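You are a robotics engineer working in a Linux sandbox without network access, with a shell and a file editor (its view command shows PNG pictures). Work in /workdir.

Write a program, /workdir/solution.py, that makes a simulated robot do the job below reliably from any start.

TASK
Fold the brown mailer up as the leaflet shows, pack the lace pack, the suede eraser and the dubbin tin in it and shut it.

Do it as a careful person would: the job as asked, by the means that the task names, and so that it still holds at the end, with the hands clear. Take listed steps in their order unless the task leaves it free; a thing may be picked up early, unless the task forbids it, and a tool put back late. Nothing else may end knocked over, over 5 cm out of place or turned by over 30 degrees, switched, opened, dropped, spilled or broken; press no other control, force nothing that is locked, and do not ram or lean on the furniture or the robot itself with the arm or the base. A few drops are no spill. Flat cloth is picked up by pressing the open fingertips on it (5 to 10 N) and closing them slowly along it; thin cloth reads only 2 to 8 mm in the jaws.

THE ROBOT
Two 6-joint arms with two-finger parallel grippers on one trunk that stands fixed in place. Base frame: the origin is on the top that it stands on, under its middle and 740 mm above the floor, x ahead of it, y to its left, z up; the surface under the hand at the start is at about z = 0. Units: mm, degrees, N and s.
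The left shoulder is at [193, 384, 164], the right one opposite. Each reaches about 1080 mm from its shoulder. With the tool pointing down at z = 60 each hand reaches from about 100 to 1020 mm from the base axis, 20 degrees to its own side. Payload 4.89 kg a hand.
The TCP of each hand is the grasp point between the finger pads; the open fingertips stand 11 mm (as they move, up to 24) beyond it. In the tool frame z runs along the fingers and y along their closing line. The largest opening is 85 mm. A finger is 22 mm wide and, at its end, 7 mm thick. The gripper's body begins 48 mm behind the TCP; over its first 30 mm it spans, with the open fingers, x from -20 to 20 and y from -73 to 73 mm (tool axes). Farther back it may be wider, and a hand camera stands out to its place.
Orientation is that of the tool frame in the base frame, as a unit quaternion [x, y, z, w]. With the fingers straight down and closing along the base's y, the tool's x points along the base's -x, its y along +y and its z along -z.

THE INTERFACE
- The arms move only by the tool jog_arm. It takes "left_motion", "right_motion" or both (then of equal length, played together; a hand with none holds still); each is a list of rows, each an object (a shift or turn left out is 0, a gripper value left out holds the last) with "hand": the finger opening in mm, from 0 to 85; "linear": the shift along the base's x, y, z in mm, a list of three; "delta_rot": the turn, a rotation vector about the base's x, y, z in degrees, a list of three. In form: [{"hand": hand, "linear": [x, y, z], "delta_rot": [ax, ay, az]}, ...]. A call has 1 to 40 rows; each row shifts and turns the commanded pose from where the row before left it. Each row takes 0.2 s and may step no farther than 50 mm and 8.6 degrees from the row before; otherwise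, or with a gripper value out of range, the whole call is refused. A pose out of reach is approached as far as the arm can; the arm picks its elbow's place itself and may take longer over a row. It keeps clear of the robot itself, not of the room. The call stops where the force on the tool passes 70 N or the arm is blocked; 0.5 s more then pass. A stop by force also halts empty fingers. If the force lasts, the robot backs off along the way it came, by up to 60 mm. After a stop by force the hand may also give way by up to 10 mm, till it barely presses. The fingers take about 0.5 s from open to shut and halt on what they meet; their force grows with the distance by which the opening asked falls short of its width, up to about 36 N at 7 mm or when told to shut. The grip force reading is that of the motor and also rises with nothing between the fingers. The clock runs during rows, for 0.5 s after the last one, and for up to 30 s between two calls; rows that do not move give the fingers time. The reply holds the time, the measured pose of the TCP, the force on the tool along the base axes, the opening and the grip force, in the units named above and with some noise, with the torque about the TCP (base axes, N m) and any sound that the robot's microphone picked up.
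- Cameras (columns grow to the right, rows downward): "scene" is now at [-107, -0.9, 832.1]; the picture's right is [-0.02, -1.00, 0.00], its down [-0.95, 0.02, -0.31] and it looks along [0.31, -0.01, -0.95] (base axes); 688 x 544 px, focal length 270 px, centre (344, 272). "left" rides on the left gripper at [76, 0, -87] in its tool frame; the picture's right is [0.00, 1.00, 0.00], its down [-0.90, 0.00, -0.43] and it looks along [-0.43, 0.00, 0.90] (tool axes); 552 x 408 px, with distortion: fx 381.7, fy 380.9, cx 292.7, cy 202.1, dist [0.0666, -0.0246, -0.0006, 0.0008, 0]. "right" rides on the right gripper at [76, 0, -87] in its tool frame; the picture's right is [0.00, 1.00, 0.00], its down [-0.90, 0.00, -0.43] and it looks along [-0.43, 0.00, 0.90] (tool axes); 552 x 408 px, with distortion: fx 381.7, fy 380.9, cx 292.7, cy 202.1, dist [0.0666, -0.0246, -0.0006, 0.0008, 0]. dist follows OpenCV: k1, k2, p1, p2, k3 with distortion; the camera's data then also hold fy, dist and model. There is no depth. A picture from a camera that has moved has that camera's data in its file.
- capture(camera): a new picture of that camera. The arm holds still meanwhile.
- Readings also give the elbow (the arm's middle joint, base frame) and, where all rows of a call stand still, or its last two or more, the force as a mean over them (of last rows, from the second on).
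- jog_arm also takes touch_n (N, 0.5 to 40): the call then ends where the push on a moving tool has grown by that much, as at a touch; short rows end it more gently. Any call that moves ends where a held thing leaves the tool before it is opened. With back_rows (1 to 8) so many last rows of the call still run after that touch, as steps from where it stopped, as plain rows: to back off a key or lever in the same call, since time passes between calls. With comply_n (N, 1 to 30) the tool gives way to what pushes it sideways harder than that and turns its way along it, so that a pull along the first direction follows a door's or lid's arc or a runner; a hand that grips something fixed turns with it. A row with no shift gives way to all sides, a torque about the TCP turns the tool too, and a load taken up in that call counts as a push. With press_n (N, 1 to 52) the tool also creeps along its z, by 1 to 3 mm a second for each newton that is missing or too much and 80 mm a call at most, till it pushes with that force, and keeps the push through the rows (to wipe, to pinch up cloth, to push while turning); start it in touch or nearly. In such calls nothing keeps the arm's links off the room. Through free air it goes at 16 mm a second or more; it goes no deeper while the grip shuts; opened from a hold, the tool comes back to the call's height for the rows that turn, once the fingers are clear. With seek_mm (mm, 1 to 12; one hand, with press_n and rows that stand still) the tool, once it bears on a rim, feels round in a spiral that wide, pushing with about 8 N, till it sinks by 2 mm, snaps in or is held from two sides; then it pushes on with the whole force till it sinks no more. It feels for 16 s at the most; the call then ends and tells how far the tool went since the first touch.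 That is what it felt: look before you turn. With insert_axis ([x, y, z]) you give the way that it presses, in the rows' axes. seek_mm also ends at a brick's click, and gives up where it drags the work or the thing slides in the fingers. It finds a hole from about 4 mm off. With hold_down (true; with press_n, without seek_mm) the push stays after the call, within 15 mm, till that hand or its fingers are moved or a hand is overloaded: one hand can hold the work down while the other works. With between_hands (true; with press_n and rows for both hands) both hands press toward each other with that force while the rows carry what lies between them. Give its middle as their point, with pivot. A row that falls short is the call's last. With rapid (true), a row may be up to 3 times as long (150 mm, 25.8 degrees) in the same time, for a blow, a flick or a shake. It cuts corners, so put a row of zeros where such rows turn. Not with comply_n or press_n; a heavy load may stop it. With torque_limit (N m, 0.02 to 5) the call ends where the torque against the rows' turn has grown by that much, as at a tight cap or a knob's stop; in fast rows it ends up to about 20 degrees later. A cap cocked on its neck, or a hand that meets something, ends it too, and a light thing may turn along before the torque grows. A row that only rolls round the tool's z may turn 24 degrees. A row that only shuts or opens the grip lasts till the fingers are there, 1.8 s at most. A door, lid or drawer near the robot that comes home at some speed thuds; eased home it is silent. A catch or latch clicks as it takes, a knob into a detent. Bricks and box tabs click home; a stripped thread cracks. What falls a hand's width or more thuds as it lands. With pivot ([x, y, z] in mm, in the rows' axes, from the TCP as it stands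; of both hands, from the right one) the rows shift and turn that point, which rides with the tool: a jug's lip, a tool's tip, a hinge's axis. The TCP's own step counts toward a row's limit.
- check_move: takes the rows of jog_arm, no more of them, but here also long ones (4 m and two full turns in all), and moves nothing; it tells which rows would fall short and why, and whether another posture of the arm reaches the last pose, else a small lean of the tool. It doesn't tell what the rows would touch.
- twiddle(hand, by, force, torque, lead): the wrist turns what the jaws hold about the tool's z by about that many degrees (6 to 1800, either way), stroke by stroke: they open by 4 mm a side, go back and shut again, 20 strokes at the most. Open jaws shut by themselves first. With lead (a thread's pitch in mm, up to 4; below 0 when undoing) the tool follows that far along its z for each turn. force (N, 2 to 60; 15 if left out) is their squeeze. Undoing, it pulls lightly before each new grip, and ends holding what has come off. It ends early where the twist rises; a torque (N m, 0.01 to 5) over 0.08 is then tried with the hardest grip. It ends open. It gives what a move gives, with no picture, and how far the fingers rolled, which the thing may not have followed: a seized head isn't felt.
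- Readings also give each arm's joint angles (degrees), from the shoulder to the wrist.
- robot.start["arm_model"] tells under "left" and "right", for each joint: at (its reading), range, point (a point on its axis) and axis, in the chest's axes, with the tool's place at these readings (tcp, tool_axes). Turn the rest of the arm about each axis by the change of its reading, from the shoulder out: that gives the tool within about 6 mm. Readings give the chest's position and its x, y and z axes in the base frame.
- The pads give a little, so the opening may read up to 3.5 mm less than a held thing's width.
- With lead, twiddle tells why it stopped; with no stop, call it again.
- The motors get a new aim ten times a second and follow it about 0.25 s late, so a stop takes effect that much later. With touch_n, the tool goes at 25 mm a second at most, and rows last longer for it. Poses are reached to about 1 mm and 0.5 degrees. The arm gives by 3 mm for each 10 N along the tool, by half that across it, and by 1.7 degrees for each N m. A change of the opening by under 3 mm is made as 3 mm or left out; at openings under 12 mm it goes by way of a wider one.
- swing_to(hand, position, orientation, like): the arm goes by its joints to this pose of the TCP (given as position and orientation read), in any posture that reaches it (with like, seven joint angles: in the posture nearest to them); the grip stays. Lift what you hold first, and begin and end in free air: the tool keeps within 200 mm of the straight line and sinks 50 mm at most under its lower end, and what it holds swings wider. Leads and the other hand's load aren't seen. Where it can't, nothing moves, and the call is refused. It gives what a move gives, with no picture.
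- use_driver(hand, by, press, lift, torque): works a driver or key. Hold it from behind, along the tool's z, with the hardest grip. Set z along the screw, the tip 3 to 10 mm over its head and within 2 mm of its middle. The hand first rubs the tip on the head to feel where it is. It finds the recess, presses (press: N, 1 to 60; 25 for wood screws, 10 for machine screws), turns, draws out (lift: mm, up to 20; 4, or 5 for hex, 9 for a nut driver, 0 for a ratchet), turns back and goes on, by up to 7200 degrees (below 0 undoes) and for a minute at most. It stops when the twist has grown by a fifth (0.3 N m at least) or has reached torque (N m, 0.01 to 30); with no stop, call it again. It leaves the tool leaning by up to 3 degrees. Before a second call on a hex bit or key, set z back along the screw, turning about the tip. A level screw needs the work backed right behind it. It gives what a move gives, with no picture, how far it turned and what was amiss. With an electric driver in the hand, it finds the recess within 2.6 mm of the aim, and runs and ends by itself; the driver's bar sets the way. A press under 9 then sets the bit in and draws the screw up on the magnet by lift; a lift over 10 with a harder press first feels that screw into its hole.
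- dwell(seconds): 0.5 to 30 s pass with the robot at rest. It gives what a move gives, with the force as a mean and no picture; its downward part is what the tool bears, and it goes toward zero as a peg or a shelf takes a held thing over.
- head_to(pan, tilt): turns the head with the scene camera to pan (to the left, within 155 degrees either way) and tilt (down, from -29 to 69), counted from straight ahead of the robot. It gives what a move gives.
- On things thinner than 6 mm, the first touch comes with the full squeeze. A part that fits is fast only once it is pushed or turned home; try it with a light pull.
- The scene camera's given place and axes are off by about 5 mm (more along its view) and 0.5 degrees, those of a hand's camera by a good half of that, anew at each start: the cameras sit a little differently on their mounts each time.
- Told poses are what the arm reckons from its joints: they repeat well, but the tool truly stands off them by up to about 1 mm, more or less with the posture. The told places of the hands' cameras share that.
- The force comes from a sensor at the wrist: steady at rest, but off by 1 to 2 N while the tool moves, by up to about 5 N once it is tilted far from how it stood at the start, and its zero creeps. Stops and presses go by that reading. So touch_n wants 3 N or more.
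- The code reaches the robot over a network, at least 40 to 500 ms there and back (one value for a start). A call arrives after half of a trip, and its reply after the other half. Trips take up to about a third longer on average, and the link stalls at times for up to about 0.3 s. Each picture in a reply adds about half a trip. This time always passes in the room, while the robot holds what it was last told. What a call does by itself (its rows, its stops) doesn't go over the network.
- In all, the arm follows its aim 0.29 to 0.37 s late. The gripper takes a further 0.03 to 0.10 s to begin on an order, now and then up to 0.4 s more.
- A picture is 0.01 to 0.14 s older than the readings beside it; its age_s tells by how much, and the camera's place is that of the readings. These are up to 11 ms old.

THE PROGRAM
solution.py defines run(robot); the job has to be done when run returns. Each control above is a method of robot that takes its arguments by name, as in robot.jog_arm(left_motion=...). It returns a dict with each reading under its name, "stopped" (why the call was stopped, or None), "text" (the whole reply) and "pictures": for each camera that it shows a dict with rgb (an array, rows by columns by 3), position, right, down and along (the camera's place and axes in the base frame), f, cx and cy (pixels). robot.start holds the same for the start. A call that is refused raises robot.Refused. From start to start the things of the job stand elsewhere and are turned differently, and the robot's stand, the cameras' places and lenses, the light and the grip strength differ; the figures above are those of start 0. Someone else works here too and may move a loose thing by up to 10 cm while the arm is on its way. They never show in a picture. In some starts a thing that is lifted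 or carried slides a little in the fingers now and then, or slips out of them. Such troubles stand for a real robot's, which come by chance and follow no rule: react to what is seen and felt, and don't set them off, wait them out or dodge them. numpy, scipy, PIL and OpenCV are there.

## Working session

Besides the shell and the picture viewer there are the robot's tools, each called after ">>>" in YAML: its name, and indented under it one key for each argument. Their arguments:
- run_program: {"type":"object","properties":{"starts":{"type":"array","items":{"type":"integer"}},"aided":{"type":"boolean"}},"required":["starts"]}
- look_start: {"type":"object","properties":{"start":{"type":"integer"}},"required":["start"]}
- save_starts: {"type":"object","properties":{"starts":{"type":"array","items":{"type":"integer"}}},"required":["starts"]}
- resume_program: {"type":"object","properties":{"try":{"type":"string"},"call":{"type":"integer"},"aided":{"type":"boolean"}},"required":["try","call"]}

Start 0 reads:
time_s: 0.0
left_position: [290.8, 756.0, 232.9]
left_orientation: [0.001, 1.0, -0.001, 0.0]
left_wrist_force: [0.0, 0.0, 0.0]
left_torque: [0.0, 0.0, 0.0]
left_opening: 85.1
left_grasp_force: 0.0
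left_joint angles: [-74.7, -12.6, 0.0, 118.0, 105.3, 90.0, -74.8]
left_elbow: [42.1, 328.9, 578.9]
right_position: [383.2, 63.6, 291.0]
right_orientation: [0.0, 1.0, 0.0, 0.0]
right_wrist_force: [0.0, 0.0, 0.0]
right_torque: [0.0, 0.0, 0.0]
right_opening: 85.1
right_grasp_force: 0.0
right_joint angles: [42.9, 10.5, 0.0, 86.7, 97.1, 90.0, 42.9]
right_elbow: [112.3, -362.1, 582.1]
chest position: [-0.2, -0.2, 163.9]
chest axes: [[1.0, 0.0, 0.0], [0.0, 1.0, 0.0], [0.0, 0.0, 1.0]]
head pan, tilt: [-1.0, 71.7]
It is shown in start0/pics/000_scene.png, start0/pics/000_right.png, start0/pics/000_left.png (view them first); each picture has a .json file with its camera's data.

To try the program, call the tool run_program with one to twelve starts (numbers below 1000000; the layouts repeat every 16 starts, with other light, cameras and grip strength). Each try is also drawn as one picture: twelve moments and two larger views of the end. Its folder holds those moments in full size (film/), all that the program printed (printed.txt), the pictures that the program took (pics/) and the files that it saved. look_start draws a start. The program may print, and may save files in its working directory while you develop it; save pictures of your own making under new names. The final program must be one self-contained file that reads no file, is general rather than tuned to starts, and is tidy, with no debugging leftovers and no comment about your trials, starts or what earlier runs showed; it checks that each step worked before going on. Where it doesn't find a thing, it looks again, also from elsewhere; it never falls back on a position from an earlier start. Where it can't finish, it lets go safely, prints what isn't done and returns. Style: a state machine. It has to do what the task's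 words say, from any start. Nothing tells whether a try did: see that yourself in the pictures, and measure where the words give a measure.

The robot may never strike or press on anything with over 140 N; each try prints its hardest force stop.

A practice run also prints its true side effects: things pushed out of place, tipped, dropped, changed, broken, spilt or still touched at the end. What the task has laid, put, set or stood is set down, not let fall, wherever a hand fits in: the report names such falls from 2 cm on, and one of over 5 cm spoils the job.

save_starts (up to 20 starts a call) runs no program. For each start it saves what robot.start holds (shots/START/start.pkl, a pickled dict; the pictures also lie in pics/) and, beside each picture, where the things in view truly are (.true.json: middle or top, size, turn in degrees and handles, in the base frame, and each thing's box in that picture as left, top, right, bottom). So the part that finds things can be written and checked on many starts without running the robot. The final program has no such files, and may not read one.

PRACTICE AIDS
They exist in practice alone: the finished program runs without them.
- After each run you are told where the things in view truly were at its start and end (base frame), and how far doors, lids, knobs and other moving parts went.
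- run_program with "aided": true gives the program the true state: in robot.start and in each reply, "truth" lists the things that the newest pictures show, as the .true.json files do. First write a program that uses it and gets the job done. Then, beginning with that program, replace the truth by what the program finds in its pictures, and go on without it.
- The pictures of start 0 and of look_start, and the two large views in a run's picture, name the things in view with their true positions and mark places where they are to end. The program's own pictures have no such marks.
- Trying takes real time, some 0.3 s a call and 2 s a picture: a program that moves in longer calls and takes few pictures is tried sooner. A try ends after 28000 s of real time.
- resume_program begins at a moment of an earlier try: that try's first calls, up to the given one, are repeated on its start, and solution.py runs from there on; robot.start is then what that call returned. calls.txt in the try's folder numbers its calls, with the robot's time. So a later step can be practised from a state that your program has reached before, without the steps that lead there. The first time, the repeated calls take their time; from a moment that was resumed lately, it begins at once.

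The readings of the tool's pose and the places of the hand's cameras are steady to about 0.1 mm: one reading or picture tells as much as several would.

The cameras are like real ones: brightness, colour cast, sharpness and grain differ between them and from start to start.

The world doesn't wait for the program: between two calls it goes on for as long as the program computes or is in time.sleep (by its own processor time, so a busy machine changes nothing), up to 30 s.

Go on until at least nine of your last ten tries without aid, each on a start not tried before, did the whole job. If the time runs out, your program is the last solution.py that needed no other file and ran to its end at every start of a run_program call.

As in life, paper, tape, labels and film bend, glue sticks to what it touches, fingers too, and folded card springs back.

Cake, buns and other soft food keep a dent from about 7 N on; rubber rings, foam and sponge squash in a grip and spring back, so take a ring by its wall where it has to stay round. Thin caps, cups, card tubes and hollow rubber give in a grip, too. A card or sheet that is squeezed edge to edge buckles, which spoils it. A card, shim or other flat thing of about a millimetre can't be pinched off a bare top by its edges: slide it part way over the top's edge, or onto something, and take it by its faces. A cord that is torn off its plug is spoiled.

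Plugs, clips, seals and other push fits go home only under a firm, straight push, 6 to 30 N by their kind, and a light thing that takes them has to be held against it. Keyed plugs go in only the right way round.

```bash
cd /workdir; ls -laR . | head -50; cat start0/pics/*.json; nproc; free -g; python3 -c "import numpy, scipy, cv2, PIL; print(numpy.__version__, scipy.__version__, cv2.__version__, PIL.__version__)"
```

```text
.:
total 16
drwxr-xr-x  4 agent agent 4096 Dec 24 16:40 .
drwxr-xr-x 22 root  root  4096 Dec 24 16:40 ..
drwxr-xr-x  2 agent agent 4096 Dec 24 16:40 pics
drwxr-xr-x  3 agent agent 4096 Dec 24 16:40 start0

./pics:
total 8
drwxr-xr-x 2 agent agent 4096 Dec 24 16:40 .
drwxr-xr-x 4 agent agent 4096 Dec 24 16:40 ..

./start0:
total 12
drwxr-xr-x 3 agent agent 4096 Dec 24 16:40 .
drwxr-xr-x 4 agent agent 4096 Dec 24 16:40 ..
drwxr-xr-x 2 agent agent 4096 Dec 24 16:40 pics

./start0/pics:
total 1216
drwxr-xr-x 2 agent agent   4096 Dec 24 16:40 .
drwxr-xr-x 3 agent agent   4096 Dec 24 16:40 ..
-rw-r--r-- 1 agent agent    273 Jan  1  1970 000_left.json
-rw-r--r-- 1 agent agent 292694 Jan  1  1970 000_left.png
-rw-r--r-- 1 agent agent    272 Jan  1  1970 000_right.json
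-rw-r--r-- 1 agent agent 326636 Jan  1  1970 000_right.png
-rw-r--r-- 1 agent agent    196 Jan  1  1970 000_scene.json
-rw-r--r-- 1 agent agent 599911 Jan  1  1970 000_scene.png
{"position": [215.1, 755.9, 319.7], "right": [-0.0003, 1.0, -0.0015], "down": [0.9036, 0.0008, 0.4284], "along": [0.4284, -0.0012, -0.9036], "f": 381.7, "cx": 292.7, "cy": 202.1, "fy": 380.9, "dist": [0.0666, -0.0246, -0.0006, 0.0008, 0], "model": "radial", "age_s": 0.078}{"position": [306.8, 63.2, 378.4], "right": [-0.0008, 1.0, -0.0007], "down": [0.9034, 0.0011, 0.4288], "along": [0.4288, -0.0002, -0.9035], "f": 381.7, "cx": 292.7, "cy": 202.1, "fy": 380.9, "dist": [0.0666, -0.0246, -0.0006, 0.0008, 0], "model": "radial", "age_s": 0.078}{"position": [-107.0, -0.9, 832.1], "right": [-0.0167, -0.9999, 0.0], "down": [-0.9495, 0.0159, -0.3135], "along": [0.3134, -0.0052, -0.9496], "f": 269.5, "cx": 344.0, "cy": 272.0, "age_s": 0.104}2
               total        used        free      shared  buff/cache   available
Mem:               3           0           3           0           0           3
Swap:              0           0           0
2.3.5 1.16.1 4.12.0 12.3.0
```

View /workdir/start0/pics/000_scene.png

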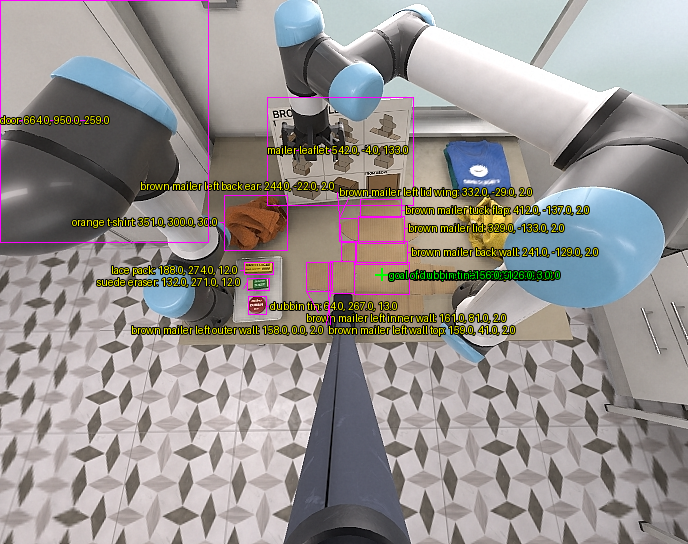

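View /workdir/start0/pics/000_right.png

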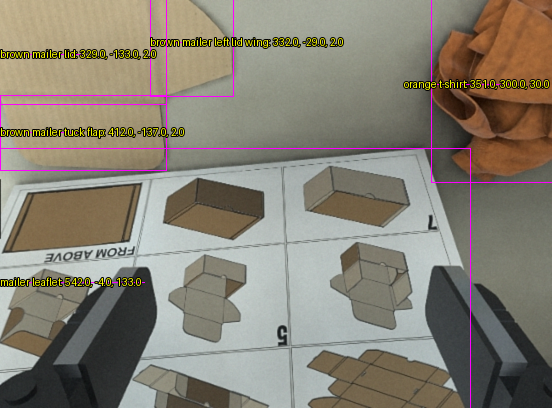

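View /workdir/start0/pics/000_left.png

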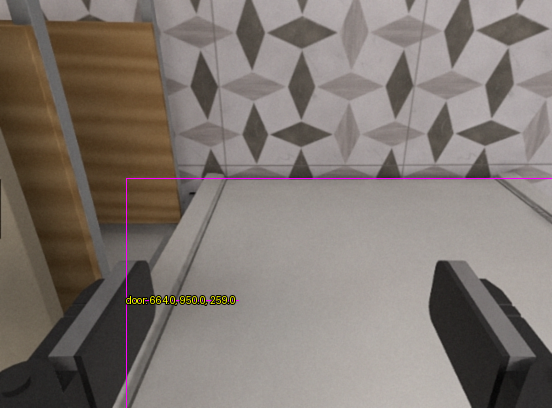

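>>> save_starts:
  starts: [0,1,2,3,4,5,6,7,8,9,10,11,12,13,14,15]

```text
shots/0: start.pkl, pics/000_scene.true.json, pics/000_right.true.json, pics/000_left.true.json
shots/1: start.pkl, pics/000_scene.true.json, pics/000_right.true.json, pics/000_left.true.json
shots/2: start.pkl, pics/000_scene.true.json, pics/000_right.true.json, pics/000_left.true.json
shots/3: start.pkl, pics/000_scene.true.json, pics/000_right.true.json, pics/000_left.true.json
shots/4: start.pkl, pics/000_scene.true.json, pics/000_right.true.json, pics/000_left.true.json
shots/5: start.pkl, pics/000_scene.true.json, pics/000_right.true.json, pics/000_left.true.json
shots/6: start.pkl, pics/000_scene.true.json, pics/000_right.true.json, pics/000_left.true.json
shots/7: start.pkl, pics/000_scene.true.json, pics/000_right.true.json, pics/000_left.true.json
shots/8: start.pkl, pics/000_scene.true.json, pics/000_right.true.json, pics/000_left.true.json
shots/9: start.pkl, pics/000_scene.true.json, pics/000_right.true.json, pics/000_left.true.json
shots/10: start.pkl, pics/000_scene.true.json, pics/000_right.true.json, pics/000_left.true.json
shots/11: start.pkl, pics/000_scene.true.json, pics/000_right.true.json, pics/000_left.true.json
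shots/12: start.pkl, pics/000_scene.true.json, pics/000_right.true.json, pics/000_left.true.json
shots/13: start.pkl, pics/000_scene.true.json, pics/000_right.true.json, pics/000_left.true.json
shots/14: start.pkl, pics/000_scene.true.json, pics/000_right.true.json, pics/000_left.true.json
shots/15: start.pkl, pics/000_scene.true.json, pics/000_right.true.json, pics/000_left.true.json
```

>>> look_start:
  start: 1

```text
time_s: 0.0
left_position: [509.6, 551.7, 308.4]
left_orientation: [0.0, 1.0, 0.0, 0.0]
left_wrist_force: [0.0, 0.0, 0.0]
left_torque: [0.0, 0.0, 0.0]
left_opening: 85.2
left_grasp_force: 0.1
left_joint angles: [-33.0, -5.6, 0.0, 100.9, 95.3, 90.0, -33.0]
left_elbow: [29.0, 392.0, 587.1]
right_position: [474.3, 3.4, 269.9]
right_orientation: [0.0, 1.0, 0.0, 0.0]
right_wrist_force: [0.0, 0.0, 0.0]
right_torque: [0.0, 0.0, 0.0]
right_opening: 85.2
right_grasp_force: 0.2
right_joint angles: [32.5, 12.4, 0.0, 87.5, 99.8, 90.0, 32.6]
right_elbow: [133.0, -365.1, 579.0]
chest position: [0.1, -0.2, 163.7]
chest axes: [[1.0, 0.0, 0.0], [0.0, 1.0, 0.0], [0.0, 0.0, 1.0]]
pictures: runs/002_start1/pics/000_scene.png, runs/002_start1/pics/000_right.png, runs/002_start1/pics/000_left.png
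```

```bash
cd /workdir; cat shots/0/pics/000_scene.true.json; echo; python3 -c "
import pickle
d=pickle.load(open('shots/0/start.pkl','rb'))
for k,v in d.items():
    if k=='pictures':
        for c,p in v.items(): print(c,{a:(b if a!='rgb' else b.shape) for a,b in p.items()})
    else: print(k,v)
"
```

```text
{"time_s": 0.0, "things": [{"name": "brown mailer", "centre": [152.0, -126.0, 2.0], "size": [176.0, 103.0, 3.0], "yaw": -92.0, "tilt": 0, "foot_top_z": [0.0, 3.0], "box": [354, 262, 409, 294]}, {"name": "lace pack", "centre": [188.0, 274.0, 12.0], "size": [90.0, 32.0, 17.0], "yaw": -89.0, "tilt": 0, "foot_top_z": [4.0, 21.0], "box": [244, 262, 273, 274]}, {"name": "brown mailer inside", "top": [156.0, -126.0, 3.0], "size": [132.0, 76.0], "yaw": -92.0}, {"name": "suede eraser", "centre": [132.0, 271.0, 12.0], "size": [68.0, 29.0, 17.0], "yaw": -84.0, "tilt": 0, "foot_top_z": [4.0, 21.0], "box": [247, 278, 269, 290]}, {"name": "dubbin tin", "centre": [64.0, 267.0, 13.0], "size": [54.0, 54.0, 17.0], "yaw": -87.0, "tilt": 0, "foot_top_z": [4.0, 21.0], "box": [248, 296, 266, 314]}, {"name": "mailer leaflet", "centre": [542.0, -4.0, 133.0], "size": [420.0, 193.0, 265.0], "yaw": -85.0, "tilt": 0, "foot_top_z": [0.0, 265.0], "box": [267, 97, 413, 205]}, {"name": "brown mailer left lid wing", "centre": [332.0, -29.0, 2.0], "handles": [[342.0, 1.0, 2.0]], "moves": "turns", "axis": [1.0, -0.04, 0.0], "pivot": [330.0, -56.0, 2.0], "now": 0.0, "shut_open": [90.0, 0.0], "box": [339, 218, 358, 241]}, {"name": "brown mailer left back ear", "centre": [244.0, -22.0, 2.0], "handles": [[241.0, -5.0, 2.0]], "moves": "turns", "axis": [1.0, -0.04, 0.0], "pivot": [246.0, -45.0, 2.0], "now": 0.0, "shut_open": [90.0, 0.0], "box": [341, 242, 356, 261]}, {"name": "orange t-shirt", "centre":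 [351.0, 300.0, 30.0], "corners": [[258.0, 395.0, 15.0], [341.0, 194.0, 13.0], [464.0, 263.0, 6.0], [352.0, 400.0, 9.0]], "top_z": 88.0, "own_corners": [[274.0, 321.0, 2.0], [340.0, 271.0, 4.0], [339.0, 214.0, 1.0], [296.0, 389.0, 1.0]], "lies_open": 0.18, "neck": [450.0, 275.0, 9.0], "box": [224, 195, 287, 250]}, {"name": "brown mailer tuck flap", "centre": [412.0, -137.0, 2.0], "handles": [[438.0, -138.0, 2.0]], "moves": "turns", "axis": [-0.04, -1.0, 0.0], "pivot": [378.0, -135.0, 2.0], "now": -0.0, "shut_open": [90.0, 0.0], "box": [360, 199, 401, 217]}, {"name": "brown mailer lid", "centre": [329.0, -133.0, 2.0], "moves": "turns", "axis": [-0.04, -1.0, 0.0], "pivot": [279.0, -131.0, 2.0], "now": -0.0, "shut_open": [90.0, 0.0], "box": [358, 216, 404, 243]}, {"name": "brown mailer left inner wall", "centre": [161.0, 81.0, 2.0], "handles": [[162.0, 110.0, 2.0]], "moves": "turns", "axis": [1.0, -0.04, 0.0], "pivot": [160.0, 44.0, 2.0], "now": 0.0, "shut_open": [90.0, 0.0], "box": [306, 262, 330, 291]}, {"name": "brown mailer left wall top", "centre": [159.0, 41.0, 2.0], "moves": "turns", "axis": [1.0, -0.04, 0.0], "pivot": [159.0, 38.0, 2.0], "now": 0.0, "shut_open": [90.0, 0.0], "box": [328, 262, 332, 291]}, {"name": "brown mailer left outer wall", "centre": [158.0, 0.0, 2.0], "moves": "turns", "axis": [1.0, -0.04, 0.0], "pivot": [156.0, -37.0, 2.0], "now": -0.0, "shut_open": [90.0, 0.0], "box": [330, 261, 354, 293]}, {"name": "brown mailer back wall", "centre": [241.0, -129.0, 2.0], "moves": "turns", "axis": [-0.04, -1.0, 0.0], "pivot": [204.0, -128.0, 2.0], "now": -0.0, "shut_open": [90.0, 0.0], "box": [355, 241, 407, 264]}, {"name": "door", "centre": [664.0, 950.0, 259.0], "handles": [[584.0, 678.0, 238.0]], "moves": "turns", "axis": [0.0, 0.0, -1.0], "pivot": [640.0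, 1342.0, 260.0], "now": 0.0, "shut_open": [0.0, 100.0], "box": [0, 0, 208, 242]}]}
stopped None
text time_s: 0.0
left_position: [290.8, 756.0, 232.9]
left_orientation: [0.001, 1.0, -0.001, 0.0]
left_wrist_force: [0.0, 0.0, 0.0]
left_torque: [0.0, 0.0, 0.0]
left_opening: 85.1
left_grasp_force: 0.0
left_joint angles: [-74.7, -12.6, 0.0, 118.0, 105.3, 90.0, -74.8]
left_elbow: [42.1, 328.9, 578.9]
right_position: [383.2, 63.6, 291.0]
right_orientation: [0.0, 1.0, 0.0, 0.0]
right_wrist_force: [0.0, 0.0, 0.0]
right_torque: [0.0, 0.0, 0.0]
right_opening: 85.1
right_grasp_force: 0.0
right_joint angles: [42.9, 10.5, 0.0, 86.7, 97.1, 90.0, 42.9]
right_elbow: [112.3, -362.1, 582.1]
chest position: [-0.2, -0.2, 163.9]
chest axes: [[1.0, 0.0, 0.0], [0.0, 1.0, 0.0], [0.0, 0.0, 1.0]]
head pan, tilt: [-1.0, 71.7]
time_s 0.0
left_position [290.8, 756.0, 232.9]
left_orientation [0.001, 1.0, -0.001, 0.0]
left_wrist_force [0.0, 0.0, 0.0]
left_torque [0.0, 0.0, 0.0]
left_opening 85.1
left_grasp_force 0.0
left_joint angles [-74.7, -12.6, 0.0, 118.0, 105.3, 90.0, -74.8]
left_elbow [42.1, 328.9, 578.9]
right_position [383.2, 63.6, 291.0]
right_orientation [0.0, 1.0, 0.0, 0.0]
right_wrist_force [0.0, 0.0, 0.0]
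right_torque [0.0, 0.0, 0.0]
right_opening 85.1
right_grasp_force 0.0
right_joint angles [42.9, 10.5, 0.0, 86.7, 97.1, 90.0, 42.9]
right_elbow [112.3, -362.1, 582.1]
chest position [-0.2, -0.2, 163.9]
chest axes [[1.0, 0.0, 0.0], [0.0, 1.0, 0.0], [0.0, 0.0, 1.0]]
head pan, tilt [-1.0, 71.7]
scene {'position': array([-107. ,   -0.9,  832.1]), 'right': array([-0.0167, -0.9999,  0.    ]), 'down': array([-0.9495,  0.0159, -0.3135]), 'along': array([ 0.3134, -0.0052, -0.9496]), 'f': 269.5, 'cx': 344.0, 'cy': 272.0, 'age_s': 0.104, 'rgb': (544, 688, 3)}
right {'position': array([306.8,  63.2, 378.4]), 'right': array([-8.e-04,  1.e+00, -7.e-04]), 'down': array([0.9034, 0.0011, 0.4288]), 'along': array([ 4.288e-01, -2.000e-04, -9.035e-01]), 'f': 381.7, 'cx': 292.7, 'cy': 202.1, 'fy': 380.9, 'dist': array([ 0.0666, -0.0246, -0.0006,  0.0008,  0.    ]), 'model': 'radial', 'age_s': 0.078, 'rgb': (408, 552, 3)}
left {'position': array([215.1, 755.9, 319.7]), 'right': array([-3.0e-04,  1.0e+00, -1.5e-03]), 'down': array([9.036e-01, 8.000e-04, 4.284e-01]), 'along': array([ 0.4284, -0.0012, -0.9036]), 'f': 381.7, 'cx': 292.7, 'cy': 202.1, 'fy': 380.9, 'dist': array([ 0.0666, -0.0246, -0.0006,  0.0008,  0.    ]), 'model': 'radial', 'age_s': 0.078, 'rgb': (408, 552, 3)}
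arm_model {'left': {'at': [-74.7, -12.6, 0.0, 117.97, 105.31, 90.02, -74.75], 'range': [[-170.0, 170.0], [-95.0, 112.0], [0.0, 0.0], [2.0, 164.0], [-66.0, 273.0], [-170.0, 170.0], [-175.0, 175.0]], 'point': [[60.0, 420.0, 0.0], [193.1, 383.6, 0.0], [193.1, 383.6, 0.0], [42.3, 328.7, 414.8], [142.0, 693.3, 310.9], [264.5, 659.8, 310.9], [290.9, 756.2, 210.8]], 'axis': [[0.0, 0.0, -1.0], [-0.9645, 0.2639, 0.0], [0.0, 0.0, 0.0], [-0.9645, 0.2639, 0.0], [0.9645, -0.2639, 0.0], [0.2639, 0.9645, -0.001], [0.0007, 0.0009, 1.0]], 'slides': [False, False, False, False, False, False, False], 'tcp': [290.8, 756.0, 68.8], 'tool_axes': [[-1.0, 0.0009, 0.0007], [0.0009, 1.0, -0.0009], [-0.0007, -0.0009, -1.0]]}, 'right': {'at': [42.92, 10.46, 0.0, 86.69, 97.14, 90.0, 42.93], 'range': [[-170.0, 170.0], [-95.0, 112.0], [0.0, 0.0], [2.0, 164.0], [-66.0, 273.0], [-170.0, 170.0], [-175.0, 175.0]], 'point': [[60.0, -420.0, 0.0], [-34.0, -318.9, 0.0], [-34.0, -318.9, 0.0], [111.7, -362.3, 418.0], [396.5, -97.4, 369.2], [310.1, -4.4, 369.2], [383.3, 63.6, 269.2]], 'axis': [[0.0, 0.0, 1.0], [-0.681, 0.7323, 0.0], [0.0, 0.0, 0.0], [-0.681, 0.7323, 0.0], [0.681, -0.7323, 0.0], [-0.7323, -0.681, 0.0002], [-0.0001, -0.0002, -1.0]], 'slides': [False, False, False, False, False, False, False], 'tcp': [383.2, 63.6, 127.1], 'tool_axes': [[-1.0, 0.0001, 0.0001], [0.0001, 1.0, -0.0002], [-0.0001, -0.0002, -1.0]]}}
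```

```bash
cd /workdir; mkdir -p tmp; python3 -c "
from PIL import Image
for g in range(4):
    W=Image.new('RGB',(1500,1200))
    for i in range(4):
        s=g*4+i
        im=Image.open(f'shots/{s}/pics/000_scene.png').crop((140,40,540,360)).resize((750,600),Image.LANCZOS)
        W.paste(im,((i%2)*750,(i//2)*600))
    W.save(f'tmp/sc{g}.png')
"
```

```text
(no output)
```

View /workdir/tmp/sc0.png

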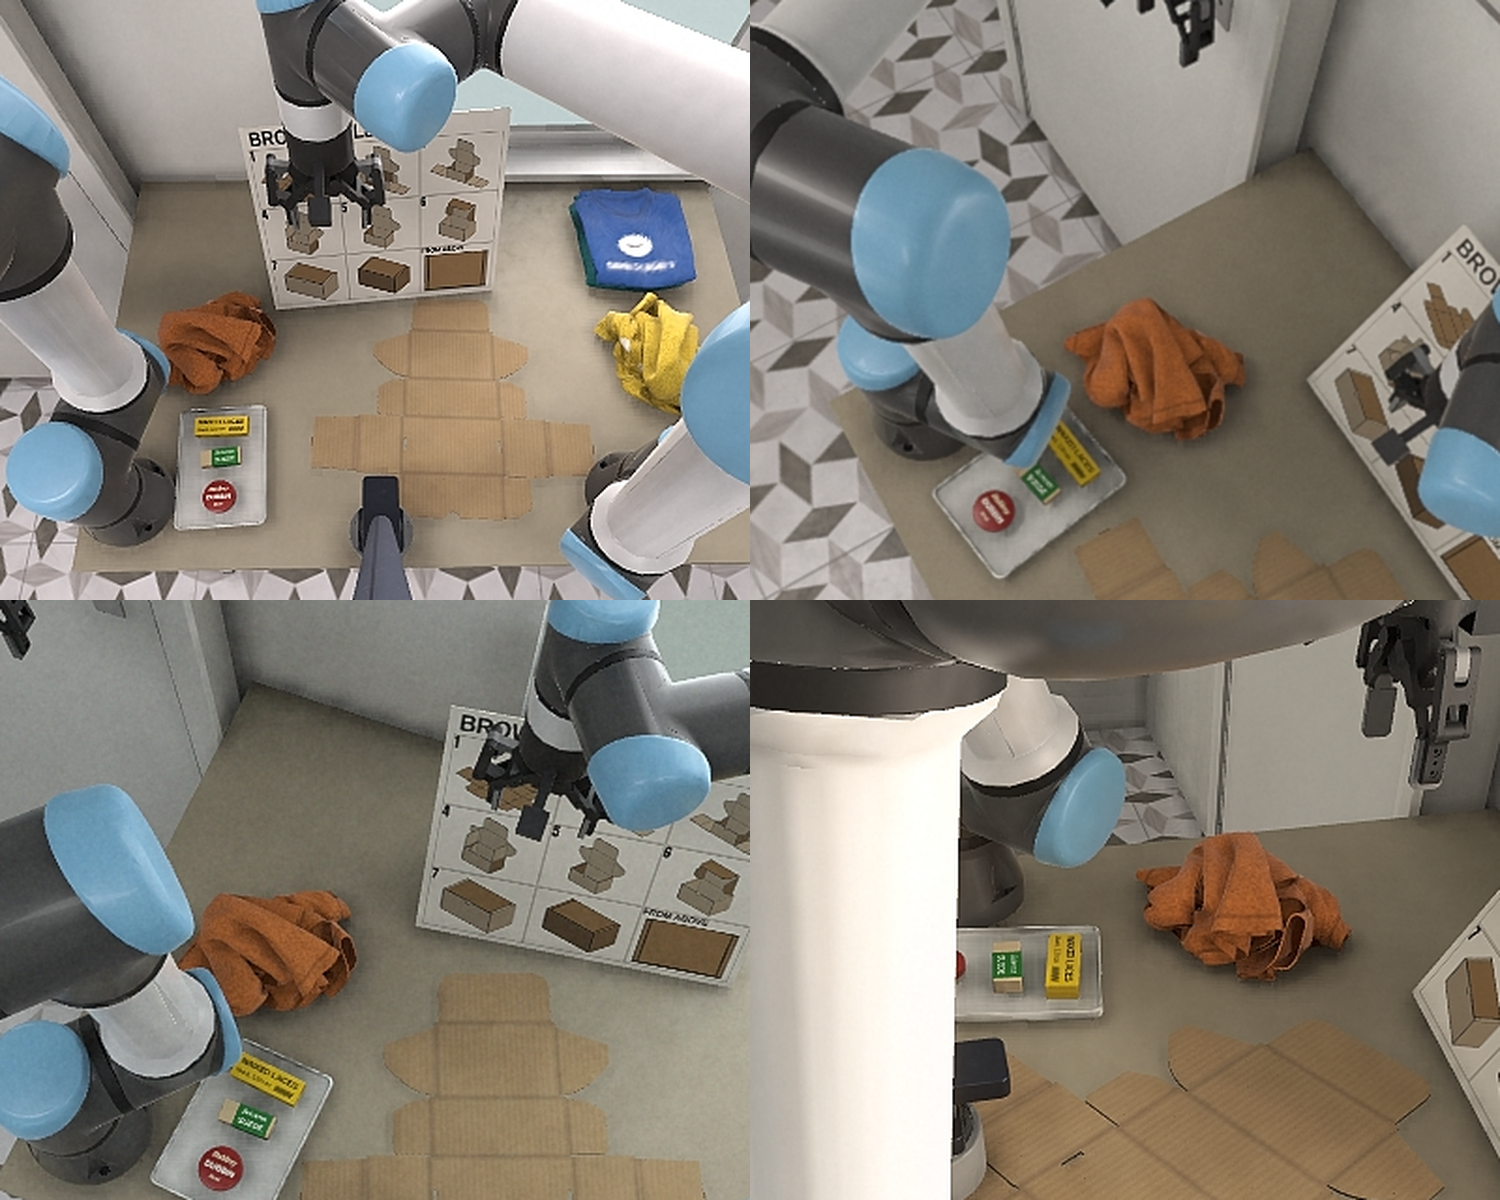

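```bash
cd /workdir; python3 -c "
from PIL import Image
for g in range(2):
    W=Image.new('RGB',(688*3,544*3))
    for i in range(8):
        s=g*8+i
        im=Image.open(f'shots/{s}/pics/000_scene.png')
        W.paste(im,((i%3)*688,(i//3)*544))
    W.save(f'tmp/sc{g}.png')
import pickle, json, numpy as np
for s in range(16):
    d=pickle.load(open(f'shots/{s}/start.pkl','rb'))
    p=d['pictures']['scene']
    print(s,'cam',p['position'],p['along'],p['f'],p['rgb'].shape,d['head pan, tilt'],'L',d['left_position'],'R',d['right_position'], d['left_orientation'], d['right_orientation'])
    print('   base', d['arm_model']['left']['point'][0], d['arm_model']['right']['point'][0], d['chest position'], d['pictures']['left']['f'], d['pictures']['left']['rgb'].shape)
    T={}
    for c in ['scene','left','right']:
        for t in json.load(open(f'shots/{s}/pics/000_{c}.true.json'))['things']: T[t['name']]=t
    for n in ['brown mailer','brown mailer inside','lace pack','suede eraser','dubbin tin','mailer leaflet']:
        if n in T: print('    ',n,T[n].get('centre',T[n].get('top')),T[n]['size'],T[n]['yaw'])
    print('     others',[ (n,T[n].get('centre')) for n in T if 'mailer' not in n and n not in ['lace pack','suede eraser','dubbin tin']])
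"
```

```text
0 cam [-107.    -0.9  832.1] [ 0.3134 -0.0052 -0.9496] 269.5 (544, 688, 3) [-1.0, 71.7] L [290.8, 756.0, 232.9] R [383.2, 63.6, 291.0] [0.001, 1.0, -0.001, 0.0] [0.0, 1.0, 0.0, 0.0]
   base [60.0, 420.0, 0.0] [60.0, -420.0, 0.0] [-0.2, -0.2, 163.9] 381.7 (408, 552, 3)
     brown mailer [152.0, -126.0, 2.0] [176.0, 103.0, 3.0] -92.0
     brown mailer inside [156.0, -126.0, 3.0] [132.0, 76.0] -92.0
     lace pack [188.0, 274.0, 12.0] [90.0, 32.0, 17.0] -89.0
     suede eraser [132.0, 271.0, 12.0] [68.0, 29.0, 17.0] -84.0
     dubbin tin [64.0, 267.0, 13.0] [54.0, 54.0, 17.0] -87.0
     mailer leaflet [542.0, -4.0, 133.0] [420.0, 193.0, 265.0] -85.0
     others [('orange t-shirt', [351.0, 300.0, 30.0]), ('door', [664.0, 950.0, 259.0])]Traceback (most recent call last):
  File "<string>", line 14, in <module>
    print(s,'cam',p['position'],p['along'],p['f'],p['rgb'].shape,d['head pan, tilt'],'L',d['left_position'],'R',d['right_position'], d['left_orientation'], d['right_orientation'])
                                                                 ~^^^^^^^^^^^^^^^^^^
KeyError: 'head pan, tilt'
```

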